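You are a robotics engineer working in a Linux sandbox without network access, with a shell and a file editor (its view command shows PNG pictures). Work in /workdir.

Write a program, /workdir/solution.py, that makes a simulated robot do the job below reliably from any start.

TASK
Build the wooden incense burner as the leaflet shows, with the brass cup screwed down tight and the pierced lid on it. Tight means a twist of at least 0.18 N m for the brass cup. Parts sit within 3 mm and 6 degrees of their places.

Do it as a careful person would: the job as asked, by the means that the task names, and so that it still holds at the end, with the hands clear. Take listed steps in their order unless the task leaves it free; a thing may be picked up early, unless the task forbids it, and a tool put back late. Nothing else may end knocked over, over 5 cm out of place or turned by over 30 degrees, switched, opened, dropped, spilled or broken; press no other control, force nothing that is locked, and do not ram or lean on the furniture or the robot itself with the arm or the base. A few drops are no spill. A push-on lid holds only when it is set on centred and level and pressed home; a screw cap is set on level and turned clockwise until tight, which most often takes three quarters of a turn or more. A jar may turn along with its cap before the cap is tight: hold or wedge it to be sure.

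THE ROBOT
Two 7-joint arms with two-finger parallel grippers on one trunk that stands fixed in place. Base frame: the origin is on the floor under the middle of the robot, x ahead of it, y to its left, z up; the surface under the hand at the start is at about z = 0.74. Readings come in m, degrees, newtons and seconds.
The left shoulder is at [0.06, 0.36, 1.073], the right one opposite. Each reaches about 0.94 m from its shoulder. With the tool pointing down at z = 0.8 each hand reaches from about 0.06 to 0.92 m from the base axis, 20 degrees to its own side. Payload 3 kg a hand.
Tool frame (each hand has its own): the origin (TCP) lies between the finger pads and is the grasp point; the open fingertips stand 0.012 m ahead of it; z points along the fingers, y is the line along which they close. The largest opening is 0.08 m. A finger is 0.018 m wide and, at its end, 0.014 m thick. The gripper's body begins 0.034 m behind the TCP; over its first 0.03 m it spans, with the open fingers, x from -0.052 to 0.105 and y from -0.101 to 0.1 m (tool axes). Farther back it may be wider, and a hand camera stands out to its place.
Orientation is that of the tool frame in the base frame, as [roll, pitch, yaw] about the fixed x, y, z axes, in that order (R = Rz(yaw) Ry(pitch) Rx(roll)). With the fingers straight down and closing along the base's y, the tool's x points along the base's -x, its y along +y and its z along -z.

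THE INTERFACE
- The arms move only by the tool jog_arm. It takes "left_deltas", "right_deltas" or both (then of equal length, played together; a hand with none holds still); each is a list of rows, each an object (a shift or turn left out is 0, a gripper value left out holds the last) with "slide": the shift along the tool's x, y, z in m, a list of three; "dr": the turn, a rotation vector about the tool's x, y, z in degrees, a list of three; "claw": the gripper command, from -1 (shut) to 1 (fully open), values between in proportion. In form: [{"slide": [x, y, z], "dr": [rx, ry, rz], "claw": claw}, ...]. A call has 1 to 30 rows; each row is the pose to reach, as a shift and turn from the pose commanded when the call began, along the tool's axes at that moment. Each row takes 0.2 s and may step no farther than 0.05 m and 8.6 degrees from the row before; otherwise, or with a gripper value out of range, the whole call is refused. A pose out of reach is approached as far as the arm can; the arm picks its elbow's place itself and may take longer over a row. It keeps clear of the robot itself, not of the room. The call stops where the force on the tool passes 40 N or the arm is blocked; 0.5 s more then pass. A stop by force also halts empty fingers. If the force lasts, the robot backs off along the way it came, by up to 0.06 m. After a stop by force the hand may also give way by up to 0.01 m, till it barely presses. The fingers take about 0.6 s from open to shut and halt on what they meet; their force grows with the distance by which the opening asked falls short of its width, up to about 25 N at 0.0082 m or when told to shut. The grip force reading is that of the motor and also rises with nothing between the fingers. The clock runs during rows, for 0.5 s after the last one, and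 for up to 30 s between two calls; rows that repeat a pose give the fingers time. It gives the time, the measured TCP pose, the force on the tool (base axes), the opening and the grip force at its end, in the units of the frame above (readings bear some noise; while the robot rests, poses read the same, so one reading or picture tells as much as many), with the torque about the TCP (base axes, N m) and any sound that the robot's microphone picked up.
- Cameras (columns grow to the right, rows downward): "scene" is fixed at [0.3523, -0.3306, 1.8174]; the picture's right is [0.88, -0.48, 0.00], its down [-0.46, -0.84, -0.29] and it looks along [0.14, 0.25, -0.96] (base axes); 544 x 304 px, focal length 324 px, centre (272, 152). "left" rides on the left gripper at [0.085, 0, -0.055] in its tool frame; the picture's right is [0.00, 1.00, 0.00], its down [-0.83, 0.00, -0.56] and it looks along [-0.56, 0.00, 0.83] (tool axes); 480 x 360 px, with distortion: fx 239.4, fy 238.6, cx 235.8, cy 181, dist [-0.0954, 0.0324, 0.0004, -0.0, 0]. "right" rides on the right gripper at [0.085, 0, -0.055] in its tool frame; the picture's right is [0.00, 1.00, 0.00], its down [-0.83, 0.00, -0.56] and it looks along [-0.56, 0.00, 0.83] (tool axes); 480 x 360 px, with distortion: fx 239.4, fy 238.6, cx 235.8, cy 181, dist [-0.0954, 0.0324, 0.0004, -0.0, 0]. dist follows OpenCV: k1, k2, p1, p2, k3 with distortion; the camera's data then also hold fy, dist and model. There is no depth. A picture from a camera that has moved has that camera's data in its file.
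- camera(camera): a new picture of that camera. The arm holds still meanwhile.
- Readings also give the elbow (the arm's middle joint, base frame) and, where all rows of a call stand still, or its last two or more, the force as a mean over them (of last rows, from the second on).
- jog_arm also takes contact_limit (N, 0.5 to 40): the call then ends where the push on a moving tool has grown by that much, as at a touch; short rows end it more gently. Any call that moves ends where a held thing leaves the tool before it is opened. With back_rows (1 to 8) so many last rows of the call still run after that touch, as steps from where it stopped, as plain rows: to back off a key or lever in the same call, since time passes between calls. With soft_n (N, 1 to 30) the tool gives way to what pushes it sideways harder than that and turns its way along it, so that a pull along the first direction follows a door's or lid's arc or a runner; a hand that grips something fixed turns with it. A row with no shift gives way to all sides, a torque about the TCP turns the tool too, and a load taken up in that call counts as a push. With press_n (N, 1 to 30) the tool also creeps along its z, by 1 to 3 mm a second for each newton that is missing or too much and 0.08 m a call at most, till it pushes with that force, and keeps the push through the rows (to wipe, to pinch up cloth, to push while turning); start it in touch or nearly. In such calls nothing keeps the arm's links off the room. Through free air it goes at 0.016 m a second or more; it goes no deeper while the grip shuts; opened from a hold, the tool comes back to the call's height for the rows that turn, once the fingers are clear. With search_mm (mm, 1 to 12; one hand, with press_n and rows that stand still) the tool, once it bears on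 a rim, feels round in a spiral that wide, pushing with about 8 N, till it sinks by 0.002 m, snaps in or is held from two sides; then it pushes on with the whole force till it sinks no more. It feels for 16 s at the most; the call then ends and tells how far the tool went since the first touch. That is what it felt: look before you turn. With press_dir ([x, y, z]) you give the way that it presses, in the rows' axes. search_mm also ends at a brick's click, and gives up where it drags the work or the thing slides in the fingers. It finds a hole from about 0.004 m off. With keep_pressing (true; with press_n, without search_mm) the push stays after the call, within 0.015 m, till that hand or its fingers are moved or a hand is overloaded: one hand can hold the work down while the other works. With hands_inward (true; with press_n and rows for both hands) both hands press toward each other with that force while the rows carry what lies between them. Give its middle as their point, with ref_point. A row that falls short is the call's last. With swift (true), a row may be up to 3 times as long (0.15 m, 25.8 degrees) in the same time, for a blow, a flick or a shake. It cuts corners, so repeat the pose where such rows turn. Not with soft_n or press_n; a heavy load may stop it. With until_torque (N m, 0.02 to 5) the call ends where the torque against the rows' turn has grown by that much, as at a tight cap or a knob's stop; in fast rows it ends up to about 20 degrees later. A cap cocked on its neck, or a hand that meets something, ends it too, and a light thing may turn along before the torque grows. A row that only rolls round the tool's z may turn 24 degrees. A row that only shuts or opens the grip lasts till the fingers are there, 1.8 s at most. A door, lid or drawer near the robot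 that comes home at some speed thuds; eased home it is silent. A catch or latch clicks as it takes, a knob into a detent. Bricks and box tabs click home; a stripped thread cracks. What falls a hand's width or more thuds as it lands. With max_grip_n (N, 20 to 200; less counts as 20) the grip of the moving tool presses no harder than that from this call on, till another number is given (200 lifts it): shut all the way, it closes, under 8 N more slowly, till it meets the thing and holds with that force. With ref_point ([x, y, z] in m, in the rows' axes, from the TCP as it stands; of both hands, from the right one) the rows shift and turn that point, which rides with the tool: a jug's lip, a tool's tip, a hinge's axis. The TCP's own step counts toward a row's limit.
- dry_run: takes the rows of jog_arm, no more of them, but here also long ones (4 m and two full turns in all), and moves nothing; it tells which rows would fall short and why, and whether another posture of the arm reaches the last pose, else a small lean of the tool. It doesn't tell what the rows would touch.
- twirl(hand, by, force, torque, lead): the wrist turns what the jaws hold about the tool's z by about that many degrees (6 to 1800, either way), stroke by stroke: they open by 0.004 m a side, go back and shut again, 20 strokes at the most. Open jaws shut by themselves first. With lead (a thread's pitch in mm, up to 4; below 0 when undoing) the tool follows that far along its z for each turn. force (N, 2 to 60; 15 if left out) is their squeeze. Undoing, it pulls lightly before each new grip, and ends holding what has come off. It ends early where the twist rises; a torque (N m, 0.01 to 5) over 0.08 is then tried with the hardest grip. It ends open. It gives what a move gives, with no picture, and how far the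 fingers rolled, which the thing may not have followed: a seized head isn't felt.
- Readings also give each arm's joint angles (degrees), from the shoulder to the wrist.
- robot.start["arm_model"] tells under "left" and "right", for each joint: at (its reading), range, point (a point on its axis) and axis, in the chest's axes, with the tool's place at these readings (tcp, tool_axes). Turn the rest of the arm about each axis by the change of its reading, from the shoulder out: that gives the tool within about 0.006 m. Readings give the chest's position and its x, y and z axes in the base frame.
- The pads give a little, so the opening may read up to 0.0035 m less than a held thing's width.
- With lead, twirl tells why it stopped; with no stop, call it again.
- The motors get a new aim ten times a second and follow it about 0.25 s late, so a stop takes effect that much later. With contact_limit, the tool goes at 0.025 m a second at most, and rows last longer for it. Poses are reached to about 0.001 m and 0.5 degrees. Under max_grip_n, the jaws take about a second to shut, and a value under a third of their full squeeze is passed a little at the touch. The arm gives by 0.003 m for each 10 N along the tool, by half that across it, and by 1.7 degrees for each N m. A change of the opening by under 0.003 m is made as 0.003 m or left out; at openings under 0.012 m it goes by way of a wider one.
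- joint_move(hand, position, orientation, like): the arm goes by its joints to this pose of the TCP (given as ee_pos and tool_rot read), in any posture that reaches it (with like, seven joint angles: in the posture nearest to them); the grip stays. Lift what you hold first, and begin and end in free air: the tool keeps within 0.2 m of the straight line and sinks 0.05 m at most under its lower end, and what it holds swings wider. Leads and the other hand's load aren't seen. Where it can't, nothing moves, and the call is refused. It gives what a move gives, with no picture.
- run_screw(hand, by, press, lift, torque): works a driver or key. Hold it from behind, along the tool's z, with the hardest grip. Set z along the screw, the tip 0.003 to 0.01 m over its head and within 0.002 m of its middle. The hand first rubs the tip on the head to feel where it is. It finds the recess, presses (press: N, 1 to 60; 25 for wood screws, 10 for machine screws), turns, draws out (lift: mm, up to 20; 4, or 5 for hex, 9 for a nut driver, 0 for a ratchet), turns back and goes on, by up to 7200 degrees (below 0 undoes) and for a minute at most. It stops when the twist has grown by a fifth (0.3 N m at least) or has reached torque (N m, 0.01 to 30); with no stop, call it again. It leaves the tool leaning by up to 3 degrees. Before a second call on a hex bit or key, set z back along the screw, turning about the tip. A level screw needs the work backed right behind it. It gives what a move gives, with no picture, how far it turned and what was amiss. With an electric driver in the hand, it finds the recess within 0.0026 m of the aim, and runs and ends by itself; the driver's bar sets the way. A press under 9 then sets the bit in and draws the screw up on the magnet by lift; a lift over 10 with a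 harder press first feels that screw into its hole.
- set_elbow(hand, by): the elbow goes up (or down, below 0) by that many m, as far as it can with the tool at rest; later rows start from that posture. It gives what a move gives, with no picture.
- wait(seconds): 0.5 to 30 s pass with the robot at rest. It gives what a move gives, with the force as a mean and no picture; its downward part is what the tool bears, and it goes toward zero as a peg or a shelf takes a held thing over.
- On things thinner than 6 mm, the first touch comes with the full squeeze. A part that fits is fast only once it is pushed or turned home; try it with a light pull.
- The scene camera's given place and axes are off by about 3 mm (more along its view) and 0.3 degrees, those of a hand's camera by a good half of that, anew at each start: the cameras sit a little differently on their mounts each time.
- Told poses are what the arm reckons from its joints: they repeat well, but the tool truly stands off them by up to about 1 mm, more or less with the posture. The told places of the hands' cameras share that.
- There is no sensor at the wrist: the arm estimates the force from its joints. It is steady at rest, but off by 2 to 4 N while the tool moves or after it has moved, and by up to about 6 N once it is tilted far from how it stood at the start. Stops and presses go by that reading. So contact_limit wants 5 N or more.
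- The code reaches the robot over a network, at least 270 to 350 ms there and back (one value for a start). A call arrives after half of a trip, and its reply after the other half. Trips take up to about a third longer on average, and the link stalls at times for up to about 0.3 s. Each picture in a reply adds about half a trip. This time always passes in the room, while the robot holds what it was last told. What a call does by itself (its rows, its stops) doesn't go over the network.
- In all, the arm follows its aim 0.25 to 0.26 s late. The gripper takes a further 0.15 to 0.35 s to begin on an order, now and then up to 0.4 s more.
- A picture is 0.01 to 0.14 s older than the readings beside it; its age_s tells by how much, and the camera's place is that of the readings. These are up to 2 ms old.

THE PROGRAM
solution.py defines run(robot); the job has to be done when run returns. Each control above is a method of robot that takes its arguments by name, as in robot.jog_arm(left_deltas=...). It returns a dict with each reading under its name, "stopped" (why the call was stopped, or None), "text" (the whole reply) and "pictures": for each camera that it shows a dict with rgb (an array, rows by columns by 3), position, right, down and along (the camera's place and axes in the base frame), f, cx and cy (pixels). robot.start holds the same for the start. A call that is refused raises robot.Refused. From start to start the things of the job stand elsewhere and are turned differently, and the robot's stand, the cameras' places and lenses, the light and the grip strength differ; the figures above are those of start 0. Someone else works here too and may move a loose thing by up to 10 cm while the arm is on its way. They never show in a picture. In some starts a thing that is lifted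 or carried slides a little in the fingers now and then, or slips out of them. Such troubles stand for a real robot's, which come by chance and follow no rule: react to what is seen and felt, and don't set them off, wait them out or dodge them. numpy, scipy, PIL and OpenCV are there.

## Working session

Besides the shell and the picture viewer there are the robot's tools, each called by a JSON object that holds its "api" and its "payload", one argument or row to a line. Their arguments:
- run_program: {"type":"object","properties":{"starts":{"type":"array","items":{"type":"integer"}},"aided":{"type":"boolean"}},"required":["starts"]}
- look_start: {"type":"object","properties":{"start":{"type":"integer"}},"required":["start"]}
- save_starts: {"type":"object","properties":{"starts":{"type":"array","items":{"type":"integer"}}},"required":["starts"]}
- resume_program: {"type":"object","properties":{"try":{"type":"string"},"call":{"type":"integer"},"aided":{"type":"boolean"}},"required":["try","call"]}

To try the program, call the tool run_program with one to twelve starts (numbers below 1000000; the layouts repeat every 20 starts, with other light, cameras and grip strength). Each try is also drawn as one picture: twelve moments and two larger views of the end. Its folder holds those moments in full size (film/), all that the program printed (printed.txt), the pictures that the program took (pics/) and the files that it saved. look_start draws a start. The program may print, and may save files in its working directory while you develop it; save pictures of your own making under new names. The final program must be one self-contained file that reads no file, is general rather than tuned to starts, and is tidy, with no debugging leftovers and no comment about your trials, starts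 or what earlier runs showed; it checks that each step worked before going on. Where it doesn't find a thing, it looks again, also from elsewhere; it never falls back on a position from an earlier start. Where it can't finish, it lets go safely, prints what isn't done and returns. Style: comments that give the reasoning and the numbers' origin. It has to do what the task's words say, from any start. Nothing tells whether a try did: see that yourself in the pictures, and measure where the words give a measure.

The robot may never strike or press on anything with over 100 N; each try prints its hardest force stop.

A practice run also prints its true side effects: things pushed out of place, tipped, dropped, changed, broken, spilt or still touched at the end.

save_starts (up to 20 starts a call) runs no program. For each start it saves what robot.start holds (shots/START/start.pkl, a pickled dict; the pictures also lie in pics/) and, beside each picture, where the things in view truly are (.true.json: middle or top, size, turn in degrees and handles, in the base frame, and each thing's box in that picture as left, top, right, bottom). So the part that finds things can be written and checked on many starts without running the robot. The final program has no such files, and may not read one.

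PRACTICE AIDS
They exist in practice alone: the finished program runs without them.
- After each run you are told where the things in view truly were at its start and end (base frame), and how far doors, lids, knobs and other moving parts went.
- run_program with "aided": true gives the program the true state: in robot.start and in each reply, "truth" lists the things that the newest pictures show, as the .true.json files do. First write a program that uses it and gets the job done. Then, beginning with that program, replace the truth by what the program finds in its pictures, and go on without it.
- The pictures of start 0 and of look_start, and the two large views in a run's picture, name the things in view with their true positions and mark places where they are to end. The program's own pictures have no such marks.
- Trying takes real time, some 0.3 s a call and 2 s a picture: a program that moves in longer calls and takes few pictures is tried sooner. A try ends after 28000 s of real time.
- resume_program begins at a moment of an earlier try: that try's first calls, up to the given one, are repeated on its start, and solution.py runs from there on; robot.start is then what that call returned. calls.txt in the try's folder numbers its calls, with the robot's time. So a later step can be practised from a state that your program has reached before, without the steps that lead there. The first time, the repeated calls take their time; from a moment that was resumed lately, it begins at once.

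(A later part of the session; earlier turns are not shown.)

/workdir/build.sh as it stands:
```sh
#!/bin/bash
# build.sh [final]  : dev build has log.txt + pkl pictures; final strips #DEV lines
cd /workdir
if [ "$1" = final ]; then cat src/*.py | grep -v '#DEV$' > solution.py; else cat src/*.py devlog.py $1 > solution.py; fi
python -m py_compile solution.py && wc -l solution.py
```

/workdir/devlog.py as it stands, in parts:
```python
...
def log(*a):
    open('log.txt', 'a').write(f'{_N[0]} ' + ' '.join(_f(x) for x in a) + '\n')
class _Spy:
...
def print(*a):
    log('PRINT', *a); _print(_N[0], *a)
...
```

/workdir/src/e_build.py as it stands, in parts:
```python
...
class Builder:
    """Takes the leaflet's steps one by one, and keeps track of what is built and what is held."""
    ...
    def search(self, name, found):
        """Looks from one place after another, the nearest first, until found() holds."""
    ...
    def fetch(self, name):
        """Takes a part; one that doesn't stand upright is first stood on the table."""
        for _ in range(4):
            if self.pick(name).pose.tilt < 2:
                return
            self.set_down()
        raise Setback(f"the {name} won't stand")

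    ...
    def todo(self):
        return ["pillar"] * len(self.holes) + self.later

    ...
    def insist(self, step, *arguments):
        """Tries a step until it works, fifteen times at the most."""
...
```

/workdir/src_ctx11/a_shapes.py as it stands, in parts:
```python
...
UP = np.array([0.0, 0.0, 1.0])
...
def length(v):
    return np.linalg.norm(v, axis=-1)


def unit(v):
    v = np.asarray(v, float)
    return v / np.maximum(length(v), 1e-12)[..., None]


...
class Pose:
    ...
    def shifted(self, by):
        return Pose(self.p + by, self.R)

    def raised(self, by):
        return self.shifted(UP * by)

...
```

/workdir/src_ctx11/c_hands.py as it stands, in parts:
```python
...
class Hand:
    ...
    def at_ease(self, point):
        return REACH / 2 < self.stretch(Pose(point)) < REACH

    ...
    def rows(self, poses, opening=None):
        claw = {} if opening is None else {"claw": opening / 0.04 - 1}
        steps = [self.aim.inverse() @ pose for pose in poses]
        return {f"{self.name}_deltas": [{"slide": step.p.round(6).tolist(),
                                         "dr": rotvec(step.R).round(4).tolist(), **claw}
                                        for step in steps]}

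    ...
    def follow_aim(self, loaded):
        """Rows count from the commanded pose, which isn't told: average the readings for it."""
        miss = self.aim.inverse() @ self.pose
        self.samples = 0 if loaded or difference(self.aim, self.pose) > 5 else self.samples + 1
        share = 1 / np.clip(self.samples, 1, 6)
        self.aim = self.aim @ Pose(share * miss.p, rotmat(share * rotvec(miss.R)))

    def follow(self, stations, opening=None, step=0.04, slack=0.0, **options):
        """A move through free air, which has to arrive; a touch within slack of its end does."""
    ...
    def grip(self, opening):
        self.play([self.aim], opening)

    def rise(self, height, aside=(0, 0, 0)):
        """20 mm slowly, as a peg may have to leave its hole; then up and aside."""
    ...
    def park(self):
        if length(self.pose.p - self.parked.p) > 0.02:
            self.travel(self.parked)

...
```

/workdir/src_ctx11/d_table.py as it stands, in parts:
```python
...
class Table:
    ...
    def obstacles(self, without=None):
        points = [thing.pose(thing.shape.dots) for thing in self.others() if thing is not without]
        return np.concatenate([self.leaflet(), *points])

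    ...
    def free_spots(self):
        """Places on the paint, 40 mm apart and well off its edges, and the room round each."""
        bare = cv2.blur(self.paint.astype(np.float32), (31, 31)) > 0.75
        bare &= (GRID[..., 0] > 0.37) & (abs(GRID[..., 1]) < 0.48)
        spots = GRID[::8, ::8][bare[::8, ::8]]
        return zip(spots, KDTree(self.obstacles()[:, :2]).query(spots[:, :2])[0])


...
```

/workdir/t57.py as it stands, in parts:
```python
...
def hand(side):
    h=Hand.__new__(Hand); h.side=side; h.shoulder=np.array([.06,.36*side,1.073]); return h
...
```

```bash
cd /workdir && cat > t62.py <<'E'
import glob,re
for f in sorted(glob.glob('runs/0[4-9]*_start*/log.txt')):
    L=open(f).read().splitlines()
    for i,l in enumerate(L):
        if 'PRINT Setback: the part slipped' in l:
            g=[x for x in L[:i] if ' grip ' in x and '>>' not in x][-1:]
            c=[x for x in L[:i] if ' close ' in x][-1:]
            if not g or 'pillar' not in g[0]: continue
            nx=[re.search(r'pillar\(.*?\)',x).group(0) for x in L[i:i+40] if re.search(r'table .*pillar\(',x)][:1]
            print(f.split('/')[1], 'call',l.split()[0],'grip at',g[0].split()[0], c[0].split('pillar')[-1][:32] if c else '', '->',nx, '|', L[i-1][-60:] if 'heard' in L[i-1] else '')
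E
python t62.py; grep -h "left the tool" runs/080_*/log.txt | head -3; cat runs/057_*/drops.txt | python -c "
import sys
for l in sys.stdin:
    t=eval(l)
    if t[0]<.1: print(t[1],t[2],t[3],t[4])" | sort -k2 | tr '\n' ';'; sed -n 1,200p src/a_shapes.py | grep -n -i -A8 '"pillar"\|"rack"\|def foot\|"foot"' | head -70
```

```text
042_start112 call 14 grip at 13  (691.0 222.0 756.2 y-63.9 t0.0) -> ['pillar(697.3 221.2 741.0 y6.5 t0.0)'] | 
042_start112 call 106 grip at 105  (630.3 346.1 756.2 y-244.1 t0.0 -> ['pillar(573.1 304.3 748.6 y-220.5 t90.0)'] | 
042_start112 call 146 grip at 142  (511.2 358.5 748.3 y-230.8 t90. -> ['pillar(513.2 255.3 740.4 y-5.6 t0.0)'] | ng left the tool; the commanded pose is now the measured one
042_start118 call 60 grip at 59  (446.5 309.2 756.1 y-257.9 t0.0 -> ['pillar(440.0 304.5 740.0 y-10.5 t0.0)'] | 
049_start141 call 153 grip at 152  (579.3 -73.5 748.7 y-83.0 t90.0 -> ['pillar(597.0 168.1 748.6 y-181.5 t90.0)'] | 
049_start141 call 250 grip at 249  (450.1 110.0 748.4 y-239.9 t90. -> ['pillar(689.7 280.2 747.7 y-60.8 t90.0)'] | 
049_start141 call 302 grip at 296  (401.3 90.5 748.4 y-239.9 t90.0 -> ['pillar(561.8 -75.6 748.4 y-81.9 t90.0)'] | ng left the tool; the commanded pose is now the measured one
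049_start146 call 14 grip at 13  (640.5 264.2 755.9 y88.3 t0.0)s -> ['pillar(564.2 253.7 748.6 y72.0 t90.0)'] | 
049_start146 call 155 grip at 152  (643.4 401.8 756.1 y88.6 t0.0)s -> ['pillar(473.3 183.2 748.6 y61.5 t90.0)'] | ng left the tool; the commanded pose is now the measured one
051_start208 call 15 grip at 14  (570.1 36.5 756.3 y55.4 t0.0)s0 -> ['pillar(287.2 173.6 748.4 y62.1 t90.0)'] | 
054_start205 call 83 grip at 80  (660.2 332.5 756.1 y85.4 t0.0)s -> ['pillar(564.4 165.4 746.2 y-116.3 t90.0)'] | ng left the tool; the commanded pose is now the measured one
054_start205 call 154 grip at 153  (759.0 459.3 740.1 y8.3 t0.0)s0 -> ['pillar(757.7 457.3 740.0 y0.3 t0.0)'] | ng left the tool; the commanded pose is now the measured one
054_start211 call 91 grip at 90  (714.4 330.7 756.2 y-265.8 t0.0 -> ['pillar(656.8 332.7 740.6 y-11.4 t0.0)'] | ng left the tool; the commanded pose is now the measured one
054_start217 call 89 grip at 86  (478.2 343.5 756.2 y67.2 t0.0)s -> ['pillar(366.7 29.5 748.6 y87.0 t90.0)'] | ng left the tool; the commanded pose is now the measured one
057_start11 call 412 grip at 411  (522.0 191.4 748.1 y-151.3 t90. -> ['pillar(544.3 200.8 740.6 y-0.3 t0.0)'] | 
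057_start11 call 461 grip at 460  (624.6 112.3 748.6 y74.2 t90.0) -> ['pillar(581.3 197.0 746.4 y5.5 t90.0)'] | 
057_start11 call 482 grip at 481  (652.7 205.4 748.9 y-174.7 t90. -> ['pillar(566.4 -62.2 747.7 y88.1 t90.0)'] | 
057_start12 call 434 grip at 433  (394.6 -67.0 740.3 y-1.5 t0.0)s -> ['pillar(394.6 -65.5 741.1 y-4.1 t0.0)'] | ng left the tool; the commanded pose is now the measured one
057_start12 call 482 grip at 481  (484.8 180.3 748.7 y-248.5 t90. -> ['pillar(359.3 115.8 748.6 y-12.0 t90.0)'] | ng left the tool; the commanded pose is now the measured one
057_start12 call 502 grip at 501  (428.0 98.7 748.6 y-194.4 t90.0 -> ['pillar(458.8 240.3 747.2 y-246.2 t90.0)'] | 
057_start12 call 524 grip at 523  (458.7 238.2 748.4 y-246.5 t90. -> ['pillar(457.3 130.1 748.6 y85.5 t90.0)'] | ng left the tool; the commanded pose is now the measured one
057_start13 call 97 grip at 95  (638.0 -336.8 740.0 y-12.7 t0.0 -> ['pillar(491.4 -29.7 747.1 y-64.5 t90.0)'] | ng left the tool; the commanded pose is now the measured one
057_start13 call 118 grip at 117  (491.7 -31.0 748.5 y-64.6 t90.0 -> ['pillar(471.4 -4.5 746.7 y-61.9 t90.0)'] | ng left the tool; the commanded pose is now the measured one
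057_start13 call 165 grip at 162  (591.5 246.3 748.5 y-229.1 t90. -> ['pillar(840.9 203.1 747.4 y-188.4 t90.0)'] | ng left the tool; the commanded pose is now the measured one
057_start13 call 211 grip at 208  (567.8 443.8 748.5 y-203.4 t90. -> ['pillar(748.2 410.1 747.5 y-191.9 t90.0)'] | ng left the tool; the commanded pose is now the measured one
057_start13 call 318 grip at 315  (500.0 147.3 748.6 y-154.6 t90. -> ['pillar(583.3 299.3 748.6 y-12.0 t90.0)'] | ng left the tool; the commanded pose is now the measured one
057_start13 call 415 grip at 414  (452.9 42.4 748.5 y36.2 t90.0)s -> ['pillar(398.2 47.5 748.6 y30.0 t90.0)'] | 
057_start13 call 435 grip at 434  (397.3 47.3 748.7 y29.7 t90.0)s -> ['pillar(406.8 44.7 745.4 y31.6 t90.0)'] | 
057_start13 call 629 grip at 628  (602.4 -373.1 748.4 y-149.6 t90 -> ['pillar(569.2 -399.6 747.0 y25.2 t90.0)'] | 
057_start13 call 675 grip at 673  (677.9 -335.8 740.1 y9.0 t0.0)s -> ['pillar(675.4 -274.7 746.6 y-263.3 t90.0)'] | ng left the tool; the commanded pose is now the measured one
057_start13 call 749 grip at 748  (676.7 -375.3 740.1 y10.6 t0.0) -> ['pillar(676.5 -376.8 740.2 y-11.0 t0.0)'] | 
057_start13 call 792 grip at 791  (426.9 264.8 756.1 y86.5 t0.0)s -> ['pillar(355.0 271.8 748.6 y19.5 t90.0)'] | 
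057_start13 call 893 grip at 892  (526.3 -78.7 748.7 y-81.4 t90.0 -> ['pillar(546.7 -204.8 748.6 y-264.0 t90.0)'] | 
057_start13 call 1024 grip at 1023  (603.0 257.0 748.5 y-179.8 t90. -> ['pillar(381.0 -11.7 748.6 y-60.0 t90.0)'] | 
057_start13 call 1071 grip at 1070  (489.9 437.1 748.5 y-205.0 t90. -> ['pillar(459.7 467.8 748.6 y-34.5 t90.0)'] | 
057_start13 call 1091 grip at 1090  (517.7 426.9 748.5 y-216.1 t90. -> ['pillar(476.7 455.6 748.6 y-36.0 t90.0)'] | ng left the tool; the commanded pose is now the measured one
057_start14 call 152 grip at 151  (434.9 -26.9 740.1 y35.4 t0.0)s -> ['pillar(438.2 -21.8 741.2 y-14.1 t0.0)'] | ng left the tool; the commanded pose is now the measured one
057_start14 call 286 grip at 285  (526.6 7.6 748.6 y-187.9 t90.0) -> ['pillar(457.8 16.1 748.6 y-7.5 t90.0)'] | 
057_start14 call 428 grip at 425  (485.5 96.7 748.5 y-181.3 t90.0 -> ['pillar(583.2 93.0 747.7 y-0.7 t90.0)'] | ng left the tool; the commanded pose is now the measured one
057_start14 call 533 grip at 530  (547.6 -81.7 748.8 y-247.5 t90. -> ['pillar(633.3 289.6 740.3 y1.6 t0.0)'] | ng left the tool; the commanded pose is now the measured one
057_start14 call 580 grip at 577  (623.0 277.8 756.2 y76.4 t0.0)s -> ['pillar(338.1 222.8 746.8 y-58.7 t90.0)'] | ng left the tool; the commanded pose is now the measured one
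057_start14 call 705 grip at 704  (436.0 10.5 740.2 y-52.0 t0.0)s -> ['pillar(434.2 10.5 740.9 y-9.7 t0.0)'] | 
060_start312 call 70 grip at 64  (649.7 305.4 756.1 y-244.1 t0.0 -> ['pillar(414.8 239.3 746.4 y40.5 t90.0)'] | 
061_start11 call 146 grip at 145  (553.6 221.8 748.2 y-226.3 t90. -> ['pillar(575.3 194.7 748.6 y-45.0 t90.0)'] | 
061_start11 call 221 grip at 218  (599.5 420.1 740.0 y23.5 t0.0)s -> ['pillar(554.0 227.6 747.2 y-113.5 t90.0)'] | 
061_start11 call 245 grip at 242  (526.2 167.0 748.4 y66.6 t90.0) -> ['pillar(686.3 273.0 747.8 y-174.3 t90.0)'] | 
061_start15 call 56 grip at 53  (452.7 513.2 748.4 y-157.6 t90. -> ['pillar(440.7 215.7 748.6 y-6.0 t90.0)'] | 
061_start15 call 80 grip at 79  (478.3 80.5 756.1 y-245.6 t0.0) -> ['pillar(440.3 218.6 748.6 y-7.5 t90.0)'] | 
061_start15 call 423 grip at 420  (664.9 -125.1 748.5 y-187.0 t90 -> ['pillar(472.7 -179.1 748.6 y15.0 t90.0)'] | 
061_start15 call 505 grip at 502  (373.1 -260.0 748.4 y0.0 t90.0) -> ['pillar(516.0 -264.4 748.6 y1.5 t90.0)'] | ng left the tool; the commanded pose is now the measured one
062_start0 call 255 grip at 251  (441.9 -420.5 748.5 y-188.9 t90 -> ['pillar(387.3 268.6 747.9 y89.6 t90.0)'] | ng left the tool; the commanded pose is now the measured one
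062_start13 call 153 grip at 141  (426.0 208.8 756.3 y87.3 t0.0)s -> ['pillar(650.9 -215.4 747.1 y84.7 t90.0)'] | 
062_start13 call 177 grip at 174  (657.0 -145.8 748.8 y-95.0 t90. -> ['pillar(604.0 -312.2 747.7 y-263.4 t90.0)'] | 
062_start13 call 225 grip at 222  (640.7 -350.8 748.3 y-209.0 t90 -> ['pillar(640.6 -361.5 746.7 y-17.6 t90.0)'] | 
062_start13 call 249 grip at 248  (707.1 -383.0 748.5 y-198.5 t90 -> ['pillar(726.2 -349.3 746.4 y-196.5 t90.0)'] | 
062_start13 call 539 grip at 538  (589.2 180.5 740.3 y-24.2 t0.0) -> ['pillar(588.9 181.8 741.1 y-1.7 t0.0)'] | 
062_start13 call 563 grip at 560  (590.2 181.6 740.1 y4.0 t0.0)s0 -> ['pillar(565.1 55.6 748.6 y79.5 t90.0)'] | 
062_start13 call 612 grip at 609  (544.0 424.1 740.2 y-32.2 t0.0) -> ['pillar(543.6 423.7 739.5 y-21.4 t0.0)'] | 
062_start15 call 163 grip at 159  (514.6 24.0 774.2 y-146.9 t90.0 -> ['pillar(461.3 151.2 748.6 y84.0 t90.0)'] | 
062_start15 call 454 grip at 453  (435.4 -92.0 748.6 y-120.6 t90. -> ['pillar(402.5 -150.3 748.6 y60.0 t90.0)'] | 
062_start15 call 476 grip at 475  (399.8 -152.3 748.4 y59.3 t90.0 -> ['pillar(400.2 -151.3 748.6 y58.5 t90.0)'] | 
062_start15 call 552 grip at 549  (513.8 -131.7 740.2 y8.4 t0.0)s -> ['pillar(513.5 -134.0 741.2 y-2.9 t0.0)'] | 
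066_start11 call 215 grip at 214  (787.7 117.6 748.9 y-186.9 t90. -> ['pillar(757.9 129.2 746.1 y77.5 t90.0)'] | 
066_start11 call 261 grip at 260  (561.7 213.7 748.3 y-211.3 t90. -> ['pillar(744.9 108.7 748.3 y10.6 t90.0)'] | 
066_start11 call 285 grip at 284  (812.4 126.1 748.8 y-169.8 t90. -> ['pillar(513.0 238.9 747.8 y-29.8 t90.0)'] | 
066_start12 call 73 grip at 70  (649.2 304.9 756.1 y-243.8 t0.0 -> ['pillar(624.8 199.9 747.2 y-178.5 t90.0)'] | 
066_start12 call 98 grip at 94  (625.0 199.2 748.4 y-178.5 t90. -> ['pillar(374.1 415.6 748.6 y-33.0 t90.0)'] | 
066_start12 call 340 grip at 339  (395.6 -69.6 740.3 y-29.2 t0.0) -> ['pillar(396.3 -66.1 741.3 y-11.3 t0.0)'] | 
080_start407 call 94 grip at 91  (685.9 344.0 756.0 y82.6 t0.0)s -> ['pillar(529.4 147.9 748.6 y64.5 t90.0)'] | 
080_start407 call 453 grip at 452  (507.3 222.0 740.0 y0.7 t0.0)s0 -> ['pillar(507.4 221.4 740.9 y-29.5 t0.0)'] | 
080_start407 call 810 grip at 797  (512.5 260.7 740.1 y-22.5 t0.0) -> ['pillar(541.0 50.8 804.6 y33.0 t90.0)'] | 
084_start519 call 421 grip at 416  (716.2 -185.1 749.0 y-205.1 t90 -> ['pillar(668.8 -96.1 747.3 y-60.9 t90.0)'] | 
94   >> jog_arm stopped in row 8 (left hand): the held thing left the tool; the commanded pose is now the measured one
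453   >> jog_arm stopped in row 8 (left hand): the held thing left the tool; the commanded pose is now the measured one
810   >> jog_arm stopped in row 1 (left hand): the held thing left the tool; the commanded pose is now the measured one
0.01 0.04 [0.002] [0.831];0.01 0.048 [0.188, 0.266, 0.084] [0.749, 0.762, 0.749];0.01 0.049 [0.1] [0.749];0.03 0.053 [0.048] [0.749];0.01 0.053 [0.068, 0.092] [0.749, 0.749];0.03 0.057 [0.082, 0.239, 0.255] [0.748, 0.748, 0.748];0.01 0.059 [0.051, 0.052, 0.099] [0.749, 0.749, 0.748];0.03 0.064 [0.156, 0.268] [0.749, 0.749];0.01 0.065 [0.042] [0.749];0.03 0.066 [0.069] [0.749];0.03 0.068 [0.099, 0.071] [0.749, 0.749];0.01 0.078 [0.033] [0.749];0.03 0.079 [0.108] [0.749];0.01 0.08 [0.155, 0.259, 0.208] [0.749, 0.762, 0.748];0.01 0.082 [0.073, 0.135] [0.749, 0.749];0.01 0.084 [0.056, 0.077] [0.748, 0.749];0.03 0.088 [0.04] [0.749];0.01 0.088 [0.053, 0.105, 0.065, 0.121] [0.749, 0.749, 0.749, 0.748];0.03 0.091 [0.172, 0.161, 0.146] [0.775, 0.748, 0.748];0.01 0.095 [0.047] [0.749];0.01 0.095 [0.134, 0.091] [0.749, 0.748];0.03 0.097 [0.098, 0.294, 0.038, 0.339] [0.749, 0.749, 0.749, 0.749];0.01 0.106 [0.071, 0.059] [0.831, 0.749];0.01 0.106 [0.331] [0.749];0.03 0.109 [0.057, 0.147, 0.152] [0.749, 0.748, 0.748];0.01 0.117 [0.135, 0.065] [0.748, 0.749];0.01 0.123 [0.026] [0.749];0.01 0.127 [0.1, 0.152, 0.135, 0.118] [0.749, 0.775, 0.748, 0.748];0.01 0.135 [] [];0.01 0.142 [0.044] [0.749];0.03 0.142 [0.297, 0.291] [0.749, 0.749];0.03 0.144 [0.041] [0.749];0.03 0.144 [0.473, 0.112, 0.079, 0.099] [0.749, 0.749, 0.749, 0.749];0.03 0.145 [0.047, 0.046] [0.749, 0.748];0.01 0.149 [0.052, 0.001, 0.067, 0.289] [0.748, 0.775, 0.748, 0.749];0.03 0.149 [0.057] [0.749];
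```

```bash
cd /workdir && sed -n 137,243p src/e_build.py; grep -n "def \|^class " src/d_table.py
```

```text
    def use(self, hand):
        left, right = self.hands
        (right if hand is left else left).park()
        self.hand = hand

    def hand_for(self, pose):
        if self.hand.stretch(pose) > REACH:
            self.use(min(self.hands, key=lambda hand: hand.stretch(pose)))
        return self.hand

    def lose(self, name):
        """A part isn't where it should be: it may have fallen, even onto the pillars."""
        self.table.tumbled.add(name)
        self.counted = False

    # ------------------------------------------------------------ looking

    def look(self, wanted=None):
        view = self.hand.look()
        self.table.update(view, wanted, [self.measure_grip(view)] if self.part else [])

    def measure_grip(self, view):
        held = measure_held(view, SHAPES[self.part], self.grip, list(self.table.things.values()))
        log('held', self.part, held, view.tool.inverse() @ held.pose)  #DEV
        if self.hand.width < 2 * MM or held.score < 0.3:
            raise Setback(f"the {self.part} isn't where it should be in the fingers")
        before, self.grip = self.grip, view.tool.inverse() @ held.pose
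        # A pillar that leans by 2 degrees wedges in its hole and springs out when it is let go.
        # No picture tells its lean that well, so one that has slid is stood down and taken anew.
        if self.part == "pillar" and length(self.grip.p - before.p) > 3 * MM:
            raise Setback("the pillar has slid in the fingers")
        return held

    def search(self, name, found):
        """Looks from one place after another, the nearest first, until found() holds."""
        places = list(LOOKOUTS)
        if name == "pillar":
            places += [tuple(thing.middle[:2]) for other, thing in self.table.things.items()
                       if other in ("rack", "burner")]
        while not found():
            if not places:
                self.lose(name)
                raise Setback(f"the {name} is nowhere to be seen")
            x, y = min(places, key=lambda xy: length(xy - self.hand.pose.p[:2]))
            places.remove((x, y))
            pose = hand_pose([x, y, TABLE_Z + HIGH], 0, (0, 15, 0))
            if not self.part:
                self.use(self.hands[int(y < 0)])
            if self.hand.stretch(pose) < REACH:
                self.hand.travel(pose, None if self.part else 0.08)
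                self.look()

    def find(self, name):
        self.search(name, lambda: name in self.table.things)
        return self.table.things[name]

    def look_at(self, point, side):
        """A picture of a point from within easy reach, with the wrist turned by side degrees."""
        spot = Pose(point).at_height(self.carry_height() + 0.07)
        hand = self.hand_for(spot)
        stretch, outward = hand.stretch(spot), unit((spot.p - hand.shoulder) * [1, 1, 0])
        spot = spot.shifted(outward * (np.clip(stretch, 0.42, 0.68) - stretch))
        tool = hand_pose(spot.p, hand.middle_yaw(spot) + side * hand.side)
        hand.travel(tool @ Pose([0.04, 0, 0]), 0.08)
        return hand.look()

    def look_on_burner(self, name):
        """Whether a fallen part has stayed on top of the burner; from afar that can't be told."""
        if name == "pillar" or name not in self.table.tumbled:
            return False
        point = self.table.last_seen["burner"].middle
        return self.table.find_perched([self.look_at(point, side) for side in ALL_ROUND], name)

    def pin_down(self, name):
        """One picture doesn't tell if a fallen part lies on the table or higher up; three do."""
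        table = self.table
        point, views, sightings = table.things[name].middle, [], []
        for side in ALL_ROUND:
            views.append(self.look_at(point, side))
            table.update(views[-1], name)
            seen = table.things.get(name)
            if seen and length(seen.middle - point) < 0.07:
                sightings.append((views[-1].pose.p, seen))
        if not sightings:
            raise Moved(f"the {name} isn't where it seemed to be")
        pose = triangulate(views, sightings, table.lookalikes(name), table.others(name)).pose
        if name == "pillar" and pose.tilt > 90:
            pose = pose @ END_OVER_END
        table.things[name] = grounded(SHAPES[name], pose)
        log('pinned', pose, (pose(SHAPES[name].middle) / MM).round(1), table.things[name])  #DEV

    def loose(self, name):
        """The known parts of that name that wait, in the order in which to take them."""
        strays = [thing for other, thing in self.table.things.items() if other == name]
        if name != "pillar":
            return strays
        burner = self.table.last_seen["burner"]
        racked = sorted(self.table.racked, key=lambda part: length(part.middle - burner.middle))
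        # A stray comes first, unless it lies so near the rack's pillars that they are in the way.
        hemmed_in = any(stray.pose.tilt > LYING and length(stray.middle - part.middle) < 0.08
                        for stray in strays for part in racked)
        return racked + strays if hemmed_in else strays + racked

    # ------------------------------------------------------------ choosing the hand's pose

    def carry_height(self):
17:class Table:
20:    def __init__(self):
31:    def lookalikes(self, name):
36:    def bare_rack(self):
41:    def others(self, name=None):
44:    def may_lean(self, name):
48:    def update(self, view, wanted=None, held=()):
73:    def count_racked(self, view, old, wanted, held):
85:    def find_strays(self, view, old, wanted, held):
99:    def find_perched(self, views, name):
117:    def candidates(self, view, name, old, wanted, screens):
138:    def right_way_round(self, view, burner, screens):
150:    def refit(self, view, name, others=()):
161:    def close_up(self, view, name, thing):
178:    def remove(self, name, part):
185:    def put(self, name, pose):
192:    def pass_over(self, name):
198:    def forget_strays_on_foot(self):
203:    def model_burner(self, shape):
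206:    def add_to_burner(self, name, seat):
209:    def leaflet(self):
219:    def obstacles(self, without=None):
223:    def tall_obstacles(self):
230:    def free_spots(self):
238:def grounded(shape, pose):
251:def pillars_in(view, base, seats, held=()):
```

```bash
cd /workdir && cat src/d_table.py; sed -n 92,104p src/e_build.py; sed -n 24,64p src/e_build.py
```

```text
# ---------------------------------------------------------------- what stands on the table

# The width of each thing's patch of colour, and the yaws from which a search for it sets out.
SEARCHES = {"burner": (0.11, (0, 30, 60)), "crown": (0.11, (0, 30, 60)),
            "rack": (0.1, (0, 45, 90, 135)), "cup": (0.05, (0,)), "lid": (0.05, (0,)),
            "pillar": (0.03, ())}
# The tilts at which a part that has fallen can come to rest, by itself or leaning on something.
TUMBLED = {"pillar": (0, 90), "crown": (15, 35, 55, 75), "cup": (71, 90, 165, 180),
           "lid": (100, 117)}
LYING, UPSIDE_DOWN = 15, 150         # the tilts from which on a part counts as that
# What a part's lowest point can rest on: the table; a hole in or the top of the rack or the foot.
FLOORS = np.array([0, 16, 26, 46, 56]) * MM
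PERCHED = 0.1                        # any higher, a part lies above the pillars, on no known floor
PILLAR_SHOWS = 0.25                  # fitted to an empty seat, a pillar scores under 0.1


class Table:
    """The things last seen on the table, by name; "burner" is the foot and all that is on it."""

    def __init__(self):
        self.shapes = {name: SHAPES.get(name, SHAPES["foot"]) for name in SEARCHES}
        self.sought = set(SEARCHES)
        self.things = {}
        self.last_seen = {}      # also holds the things that have since been lost from sight
        self.racked = []         # the pillars that stand in the rack
        self.strays = []         # fallen pillars besides the one among the things
        self.tumbled = set()     # names of parts that may have fallen
        self.white = np.zeros(GRID.shape[:2], bool)
        self.paint = np.zeros(GRID.shape[:2], bool)

    def lookalikes(self, name):
        """The other things of wood or brass, whose pixels might be taken for that part's."""
        things = [thing for other, thing in self.things.items() if other not in ("rack", name)]
        return self.racked + self.strays + things

    def bare_rack(self):
        """The rack without its pillars, as a list that is empty while it is out of sight."""
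        return [Thing(SHAPES["bare rack"], thing.pose)
                for name, thing in self.things.items() if name == "rack"]

    def others(self, name=None):
        return self.lookalikes(name) + (self.bare_rack() if name != "rack" else [])

    def may_lean(self, name):
        """Only the crown is large enough for one picture to tell its tilt, to about a degree."""
        return name == "crown" and name in self.tumbled

    def update(self, view, wanted=None, held=()):
        """Takes in a picture.  The wanted thing is forgotten unless this picture shows it."""
        self.white |= from_above(view, view.white) > 0.5
        self.paint |= from_above(view, view.paint) > 0.5
        before, things = self.things, {}
        # Things of one size and colour compete for a place; the large may hide the small.
        for rivals in (("burner", "crown", "rack"), ("cup", "lid")):
            screens = [*held, *things.values()]
            claims = [(name, thing) for name in rivals if name in self.sought for thing
                      in self.candidates(view, name, before.get(name), name == wanted, screens)]
            for name, thing in sorted(claims, key=lambda claim: -claim[1].score):
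                taken = any(length((thing.middle - things[other].middle)[:2])
                            < 0.3 * (SEARCHES[name][0] + SEARCHES[other][0])
                            for other in things if other in rivals)
                if name not in things and not taken:
                    things[name] = thing
        self.things = things
        if "rack" in things:
            self.count_racked(view, before.get("rack"), wanted in ("rack", "pillar"), held)
        else:
            self.racked = []
        if "pillar" in self.sought & self.tumbled:
            self.find_strays(view, before.get("pillar"), wanted == "pillar", held)
        self.last_seen.update(things)

    def count_racked(self, view, old, wanted, held):
        """From afar some pillars are missed, so those seen before are only dropped for a reason."""
        [rack] = self.bare_rack()
        view.ground = np.maximum(view.ground, convex_mask(view, rack.shape, rack.pose))
        moved = not old or length(rack.pose.p - old.pose.p) > 8 * MM
        if moved or (wanted and view.share_of(rack) > 0.3):
            self.racked = []
        for pillar in pillars_in(view, rack, RACK_SEATS, held):
            new = all(length(pillar.middle - known.middle) > 23 * MM for known in self.racked)
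            if new and pillar.score > FOUND:
                self.racked.append(pillar)

    def find_strays(self, view, old, wanted, held):
        """Looks for fallen pillars; of several, the one to be fetched stays the same."""
        earlier, self.strays = self.strays, []
        screens = [*held, *self.others("pillar")]
        if "burner" in self.things:
            mark_bare_wood(view, Thing(SHAPES["foot's top"], self.things["burner"].pose), screens)
            view.ground = np.maximum(view.ground, view.bare_wood)
        unseen = [stray for stray in earlier if not view.would_show(stray, screens)]
        strays = distinct(view, self.candidates(view, "pillar", old, wanted, held) + unseen)
        if old:
            strays.sort(key=lambda stray: length(stray.middle - old.middle))
        if strays:
            self.things["pillar"], *self.strays = strays[:4]

    def find_perched(self, views, name):
        """Whether the pictures show a part that has fallen onto the top of the burner."""
        burner, shape = self.last_seen["burner"], SHAPES[name]
        self.things["burner"] = burner               # even if the crown hides it
        for view in views:
            mark_bare_wood(view, burner)
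        guesses = [Thing(shape, shape.resting(burner.pose.p + turn(UP, yaw)[:, 0] * 0.03, yaw, tilt,
                                              SCREWED_DOWN.p[2]))
                   for yaw in burner.pose.yaw + np.arange(45, 360, 90) for tilt in (0, 60, 120)]
        part = triangulate(views, [(guess.middle + UP, guess) for guess in guesses],
                           self.lookalikes(name), self.others(name))
        log('perched', part, (part.middle / MM).round(1))  #DEV
        # Under the crown's floor so little of it would show that it could fit by chance.
        found = part.score > FOUND and part.middle[2] > burner.pose(SCREWED_DOWN.p)[2]
        if found:
            self.things[name] = grounded(shape, part.pose)
        return found

    def candidates(self, view, name, old, wanted, screens):
        """The places where a thing may be now; old is where it was, if that is known."""
        width, yaws = SEARCHES[name]
        attitudes = [(yaw, 0) for yaw in yaws]
        if name in self.tumbled:
            attitudes += [(yaw, tilt) for tilt in TUMBLED.get(name, ())
                          for yaw in range(0, 360 if tilt % 180 else 1, 45)]
            if name in ("crown", "pillar"):          # else taken as a piece of what they touch
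                screens = [*screens, *self.lookalikes(name)]
        freedom = LOOSE if self.may_lean(name) else ON_TABLE
        found = detect(view, self.shapes[name], width, attitudes, screens, freedom)
        if name == "burner" and name in self.last_seen:
            found = [self.right_way_round(view, thing, screens) for thing in found[:3]]
        if old:
            screens = [*screens, *self.others(name)]
            start = grounded(self.shapes[name], old.pose)
            found.append(measure(view, start, MEASURED, screens, WIDE))
            if not (wanted or view.would_show(old, screens)):
                found.append(old)
        return [thing for thing in found if thing.score > FOUND]

    def right_way_round(self, view, burner, screens):
        """Of the square foot's four turns: nearest the last or, if moved, by its pillars."""
        last = self.last_seen["burner"].pose
        turns = sorted((burner.pose @ Pose(R=turn(UP, angle)) for angle in (0, 90, 180, 270)),
                       key=partial(difference, last))
        if difference(last, turns[0]) > 15:
            pillars = pillars_in(view, Thing(SHAPES["foot"], burner.pose), PILLAR_SEATS, screens)
            seen = [pillar.middle for pillar in pillars if pillar.score > PILLAR_SHOWS]
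            turns.sort(key=lambda pose: sum(length(pose(burner.shape.dots) - point).min() > 15 * MM
                                            for point in seen))
        return measure(view, Thing(burner.shape, turns[0]), MEASURED, screens, (4, 2))

    def refit(self, view, name, others=()):
        """Measures a thing close up that may have turned on the spot; None if it isn't there."""
        old = grounded(self.shapes[name], self.things[name].pose)
        for angle in (0, -12, -24, 12, -36, 24, -48, 36):
            start = Thing(old.shape, old.pose @ Pose(R=turn(UP, angle)))
            seen = measure(view, start, MEASURED, others, WIDE)
            if seen.score > FOUND:
                self.things[name] = self.last_seen[name] = seen
                return seen
        return None

    def close_up(self, view, name, thing):
        """Measures a loose part just before it is gripped."""
        screens = [other for other in self.others(name) if other is not thing]
        if self.may_lean(name):
            thing = fit([view], thing, LOOSE, screens, WIDE)
        start = grounded(thing.shape, thing.pose)
        fits = [measure(view, start, ON_TABLE, screens, WIDE)]
        if name == "pillar" and start.pose.tilt > LYING:
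            # It may only seem to lean, and the edge of what it lies against can draw the fit aside.
            for spot in start.middle + ring_of(6, 3 * MM, 0):
                flat = Thing(start.shape, start.shape.resting(spot, bearing(start.pose.axis), 90))
                fits.append(measure(view, flat, ON_TABLE, screens, (10, 5, 2)))
        seen = max(fits, key=lambda one: one.score)
        if name != "crown":
            seen.pose = without_spin(seen.pose, start.pose)
        return seen

    def remove(self, name, part):
        """Forgets a part that has been lifted."""
        if part in self.racked:
            self.racked.remove(part)
        else:
            self.things.pop(name, None)

    def put(self, name, pose):
        """Notes a part that has been set down."""
        if name == "pillar" and name in self.things:
            self.strays.append(self.things[name])
        self.tumbled.add(name)
        self.things[name] = Thing(SHAPES[name], pose)

    def pass_over(self, name):
        """Forgets a part that can't be got at; another fallen pillar may take its place."""
        self.things.pop(name, None)
        if name == "pillar" and self.strays:
            self.things[name] = self.strays.pop()

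    def forget_strays_on_foot(self):
        strays = self.strays + [thing for name, thing in self.things.items() if name == "pillar"]
        self.strays = [stray for stray in strays if stray.pose.height < FOOT_TOP - 2 * PEG]
        self.pass_over("pillar")

    def model_burner(self, shape):
        self.shapes["burner"] = self.last_seen["burner"].shape = shape

    def add_to_burner(self, name, seat):
        self.model_burner(self.shapes["burner"] + SHAPES[name].placed(seat))

    def leaflet(self):
        """Points on its face, which rises from the white patch's front, 30 degrees backward."""
        # White with paint all round it is a gleam, and with none before it, the robot itself.
        behind_paint = np.maximum.accumulate(self.paint) & ~binary_fill_holes(self.paint)
        sheet = (self.white & behind_paint).astype(np.uint8)
        sheet = cv2.morphologyEx(sheet, cv2.MORPH_OPEN, np.ones((2, 5), np.uint8))
        columns = np.flatnonzero(sheet.any(0))
        edge = GRID[sheet.argmax(0)[columns], columns] - [2 * CELL, 0, 0]    # lost to the grid
        return np.concatenate([edge + [0.55 * h, 0, h] for h in np.arange(0, 0.27, 0.012)])

    def obstacles(self, without=None):
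        points = [thing.pose(thing.shape.dots) for thing in self.others() if thing is not without]
        return np.concatenate([self.leaflet(), *points])

    def tall_obstacles(self):
        """What a low carry could meet, with room for an unseen pillar anywhere in the rack."""
        tops = [(rack.pose @ seat @ END_OVER_END).p
                for rack in self.bare_rack() for seat in RACK_SEATS]
        points = np.vstack([self.obstacles(), *tops])
        return points[points[:, 2] > TABLE_Z + 65 * MM]

    def free_spots(self):
        """Places on the paint, 40 mm apart and well off its edges, and the room round each."""
        bare = cv2.blur(self.paint.astype(np.float32), (31, 31)) > 0.75
        bare &= (GRID[..., 0] > 0.37) & (abs(GRID[..., 1]) < 0.48)
        spots = GRID[::8, ::8][bare[::8, ::8]]
        return zip(spots, KDTree(self.obstacles()[:, :2]).query(spots[:, :2])[0])


def grounded(shape, pose):
    """The thing set exactly on its floor, and exactly upright or lying if it is nearly so.

    That keeps errors from adding up from fit to fit.
    """
    upright = 3 if shape is SHAPES["crown"] else LYING
    for axis, slack in ((UP, upright), (unit(pose.axis * [1, 1, 0]), 6), (-UP, 6)):
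        if axis @ pose.axis > np.cos(np.radians(slack)):
            pose = Pose(pose.p, swing(pose.axis, axis) @ pose.R)
    gaps = TABLE_Z + FLOORS - pose(shape.corners)[:, 2].min()
    return Thing(shape, pose if pose.height > PERCHED else pose.raised(min(gaps, key=abs)))


def pillars_in(view, base, seats, held=()):
    """A pillar fitted to each seat, whether there is one or not."""
    places = [Thing(SHAPES["pillar"], base.pose @ seat) for seat in seats]
    return [measure(view, place, SEATED, [base, *held, *(p for p in places if p is not place)])
            for place in places]


                                      sweep=swung[length(swung - body) > 8 * MM])


def detours(start, goal, centre, radius):
    """The turning points of the two ways that keep that far from a centre, but for their ends."""
    ends = start - centre, goal - centre
    first, last = (np.degrees(np.arccos(min(radius / length(end[:2]), 0.8))) for end in ends)
    for sense in (1, -1):
        sweep = sense * (bearing(ends[1]) - bearing(ends[0])) % 360
        yield [centre + radius * turn(UP, bearing(ends[0]) + sense * angle)[:, 0]
               for angle in np.arange(first, sweep - last, 15)]


def backed(tool, by):
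    return tool @ Pose(-UP * by)


def above(option, height):
    return option.tool.shifted(option.aside).at_height(height)


def room(option, points):
    """The hand's least clearance at an option and on the way to it."""
    tool = option.tool
    away = tool.shifted(option.aside).raised(length(option.aside))
    way = [backed(tool, by) for by in (0, 0.012, 0.024, 0.04, 0.07)]
    way += [tool.raised(0.02), away.raised(0.04), away.raised(0.09)]
    return min(clearance(pose, option.opening, points) for pose in way)


def grasp(tool, width, penalty):
    return Option(tool, min(width + 20 * MM, 0.08), penalty, width)


def grasps(name, pose):
    """The ways to grip a part that rests in that pose."""
    if name == "crown":
        # The crown is wider than the jaws, so they pinch a wall, which flares by 21.5 degrees.
        return [grasp(pose @ hand_pose(turn(UP, yaw) @ [0, 46.5 * side * MM, 32 * MM], yaw,
                                       (-21.5 * side, 0, 0)), 8 * MM, 0)
                for yaw in range(0, 360, 90) for side in (-1, 1)]
    height, width = HOLDS[name]
    if pose.tilt > UPSIDE_DOWN:
        # Only the cup can stand on its head.  Any nearer its rim, the palm would meet its base.
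        return [grasp(hand_pose(pose(UP * 26 * MM), yaw, (0, lean, 0)), width, 45 - lean)
                for yaw in range(0, 360, 15) for lean in (45, 25, 0, -25)]
    if pose.tilt > LYING:
        return lying_grasps(name, pose)
    # Slantwise to the rack, the next pillar is neither in the fingers' nor in the camera's way.
    yaws = (55, 125, 235, 305) if name == "pillar" and pose.height > 0.01 else range(0, 360, 15)
    return [grasp(pose @ hand_pose(UP * height, yaw, (0, lean, 0)), width, abs(lean))
            for yaw in yaws for lean in (0, -22, 22)]
```

```bash
cd /workdir && cat > xe.py <<'E'

def run(robot):
    spy = _Spy(robot); b = Builder(spy); b.insist(b.survey)
    rng = np.random.default_rng(int(robot.start['pictures']['left']['rgb'].sum()))
    known = []; order = list(rng.permutation([.02, .04, .08])) + [rng.choice([.02, .04])]
    def new_stray():
        for cam in ('scene', b.hand.name):
            for t in spy.camera(camera=cam)['truth']:
                c = np.array(t['centre'])
                if t['name'].endswith('pillar') and abs(c[2] - .791) > .002 and all(length(c - k) > .003 for k in known):
                    known.append(c); return c
    def drop():
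        b.table.sought = {'burner', 'rack', *b.todo()}
        b.fetch('pillar'); hand = b.hand; h = order.pop()
        here = hand.aim(b.grip.p); pts = np.vstack([b.table.obstacles(), *known])
        spots = [(s, KDTree(pts[:, :2]).query(s[:2])[0]) for s, g in b.table.free_spots() if hand.at_ease(s) and length((s - here)[:2]) > .08]
        s = min(spots, key=lambda e: length((e[0] - here)[:2]) - 4 * min(e[1], .1))[0]
        u = unit((s - here) * [1, 1, 0]); t0 = hand.aim
        at = lambda d, z: t0.shifted(s + u * d + UP * z - here)
        hand.follow([t0.raised(.04), at(-.06, .12), at(-.06, h)])
        poses = [at(d, h) for d in (-.035, -.01, .015, .04, .05, .05, .05)]; rows = hand.rows(poses)
        for r in list(rows.values())[0][1:]: r['claw'] = (hand.width + .008) / .04 - 1
        hand.reply = spy.jog_arm(**rows); hand.aim = poses[-1]; hand.follow_aim(True)
        b.part = None
        hand.rise(.3); hand.grip(.08); c = new_stray()
        if c is None: hand.park(); c = new_stray()
        open('drops.txt', 'a').write(repr((float(h), None if c is None else round(float(length((c - s)[:2])), 3), None if c is None else float(c[2]))) + '\n')
    for _ in range(4):
        try: drop()
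        except Setback as e:
            print(e); b.part = None; b.hand.grip(.04); b.hand.rise(.3); b.hand.park(); c = new_stray()
            open('drops.txt', 'a').write(repr((-1, str(e), None if c is None else c.tolist())) + '\n')
def print(*a): log('PRINT', *a)
E
./build.sh xe.py
```

```text
2194 solution.py
```

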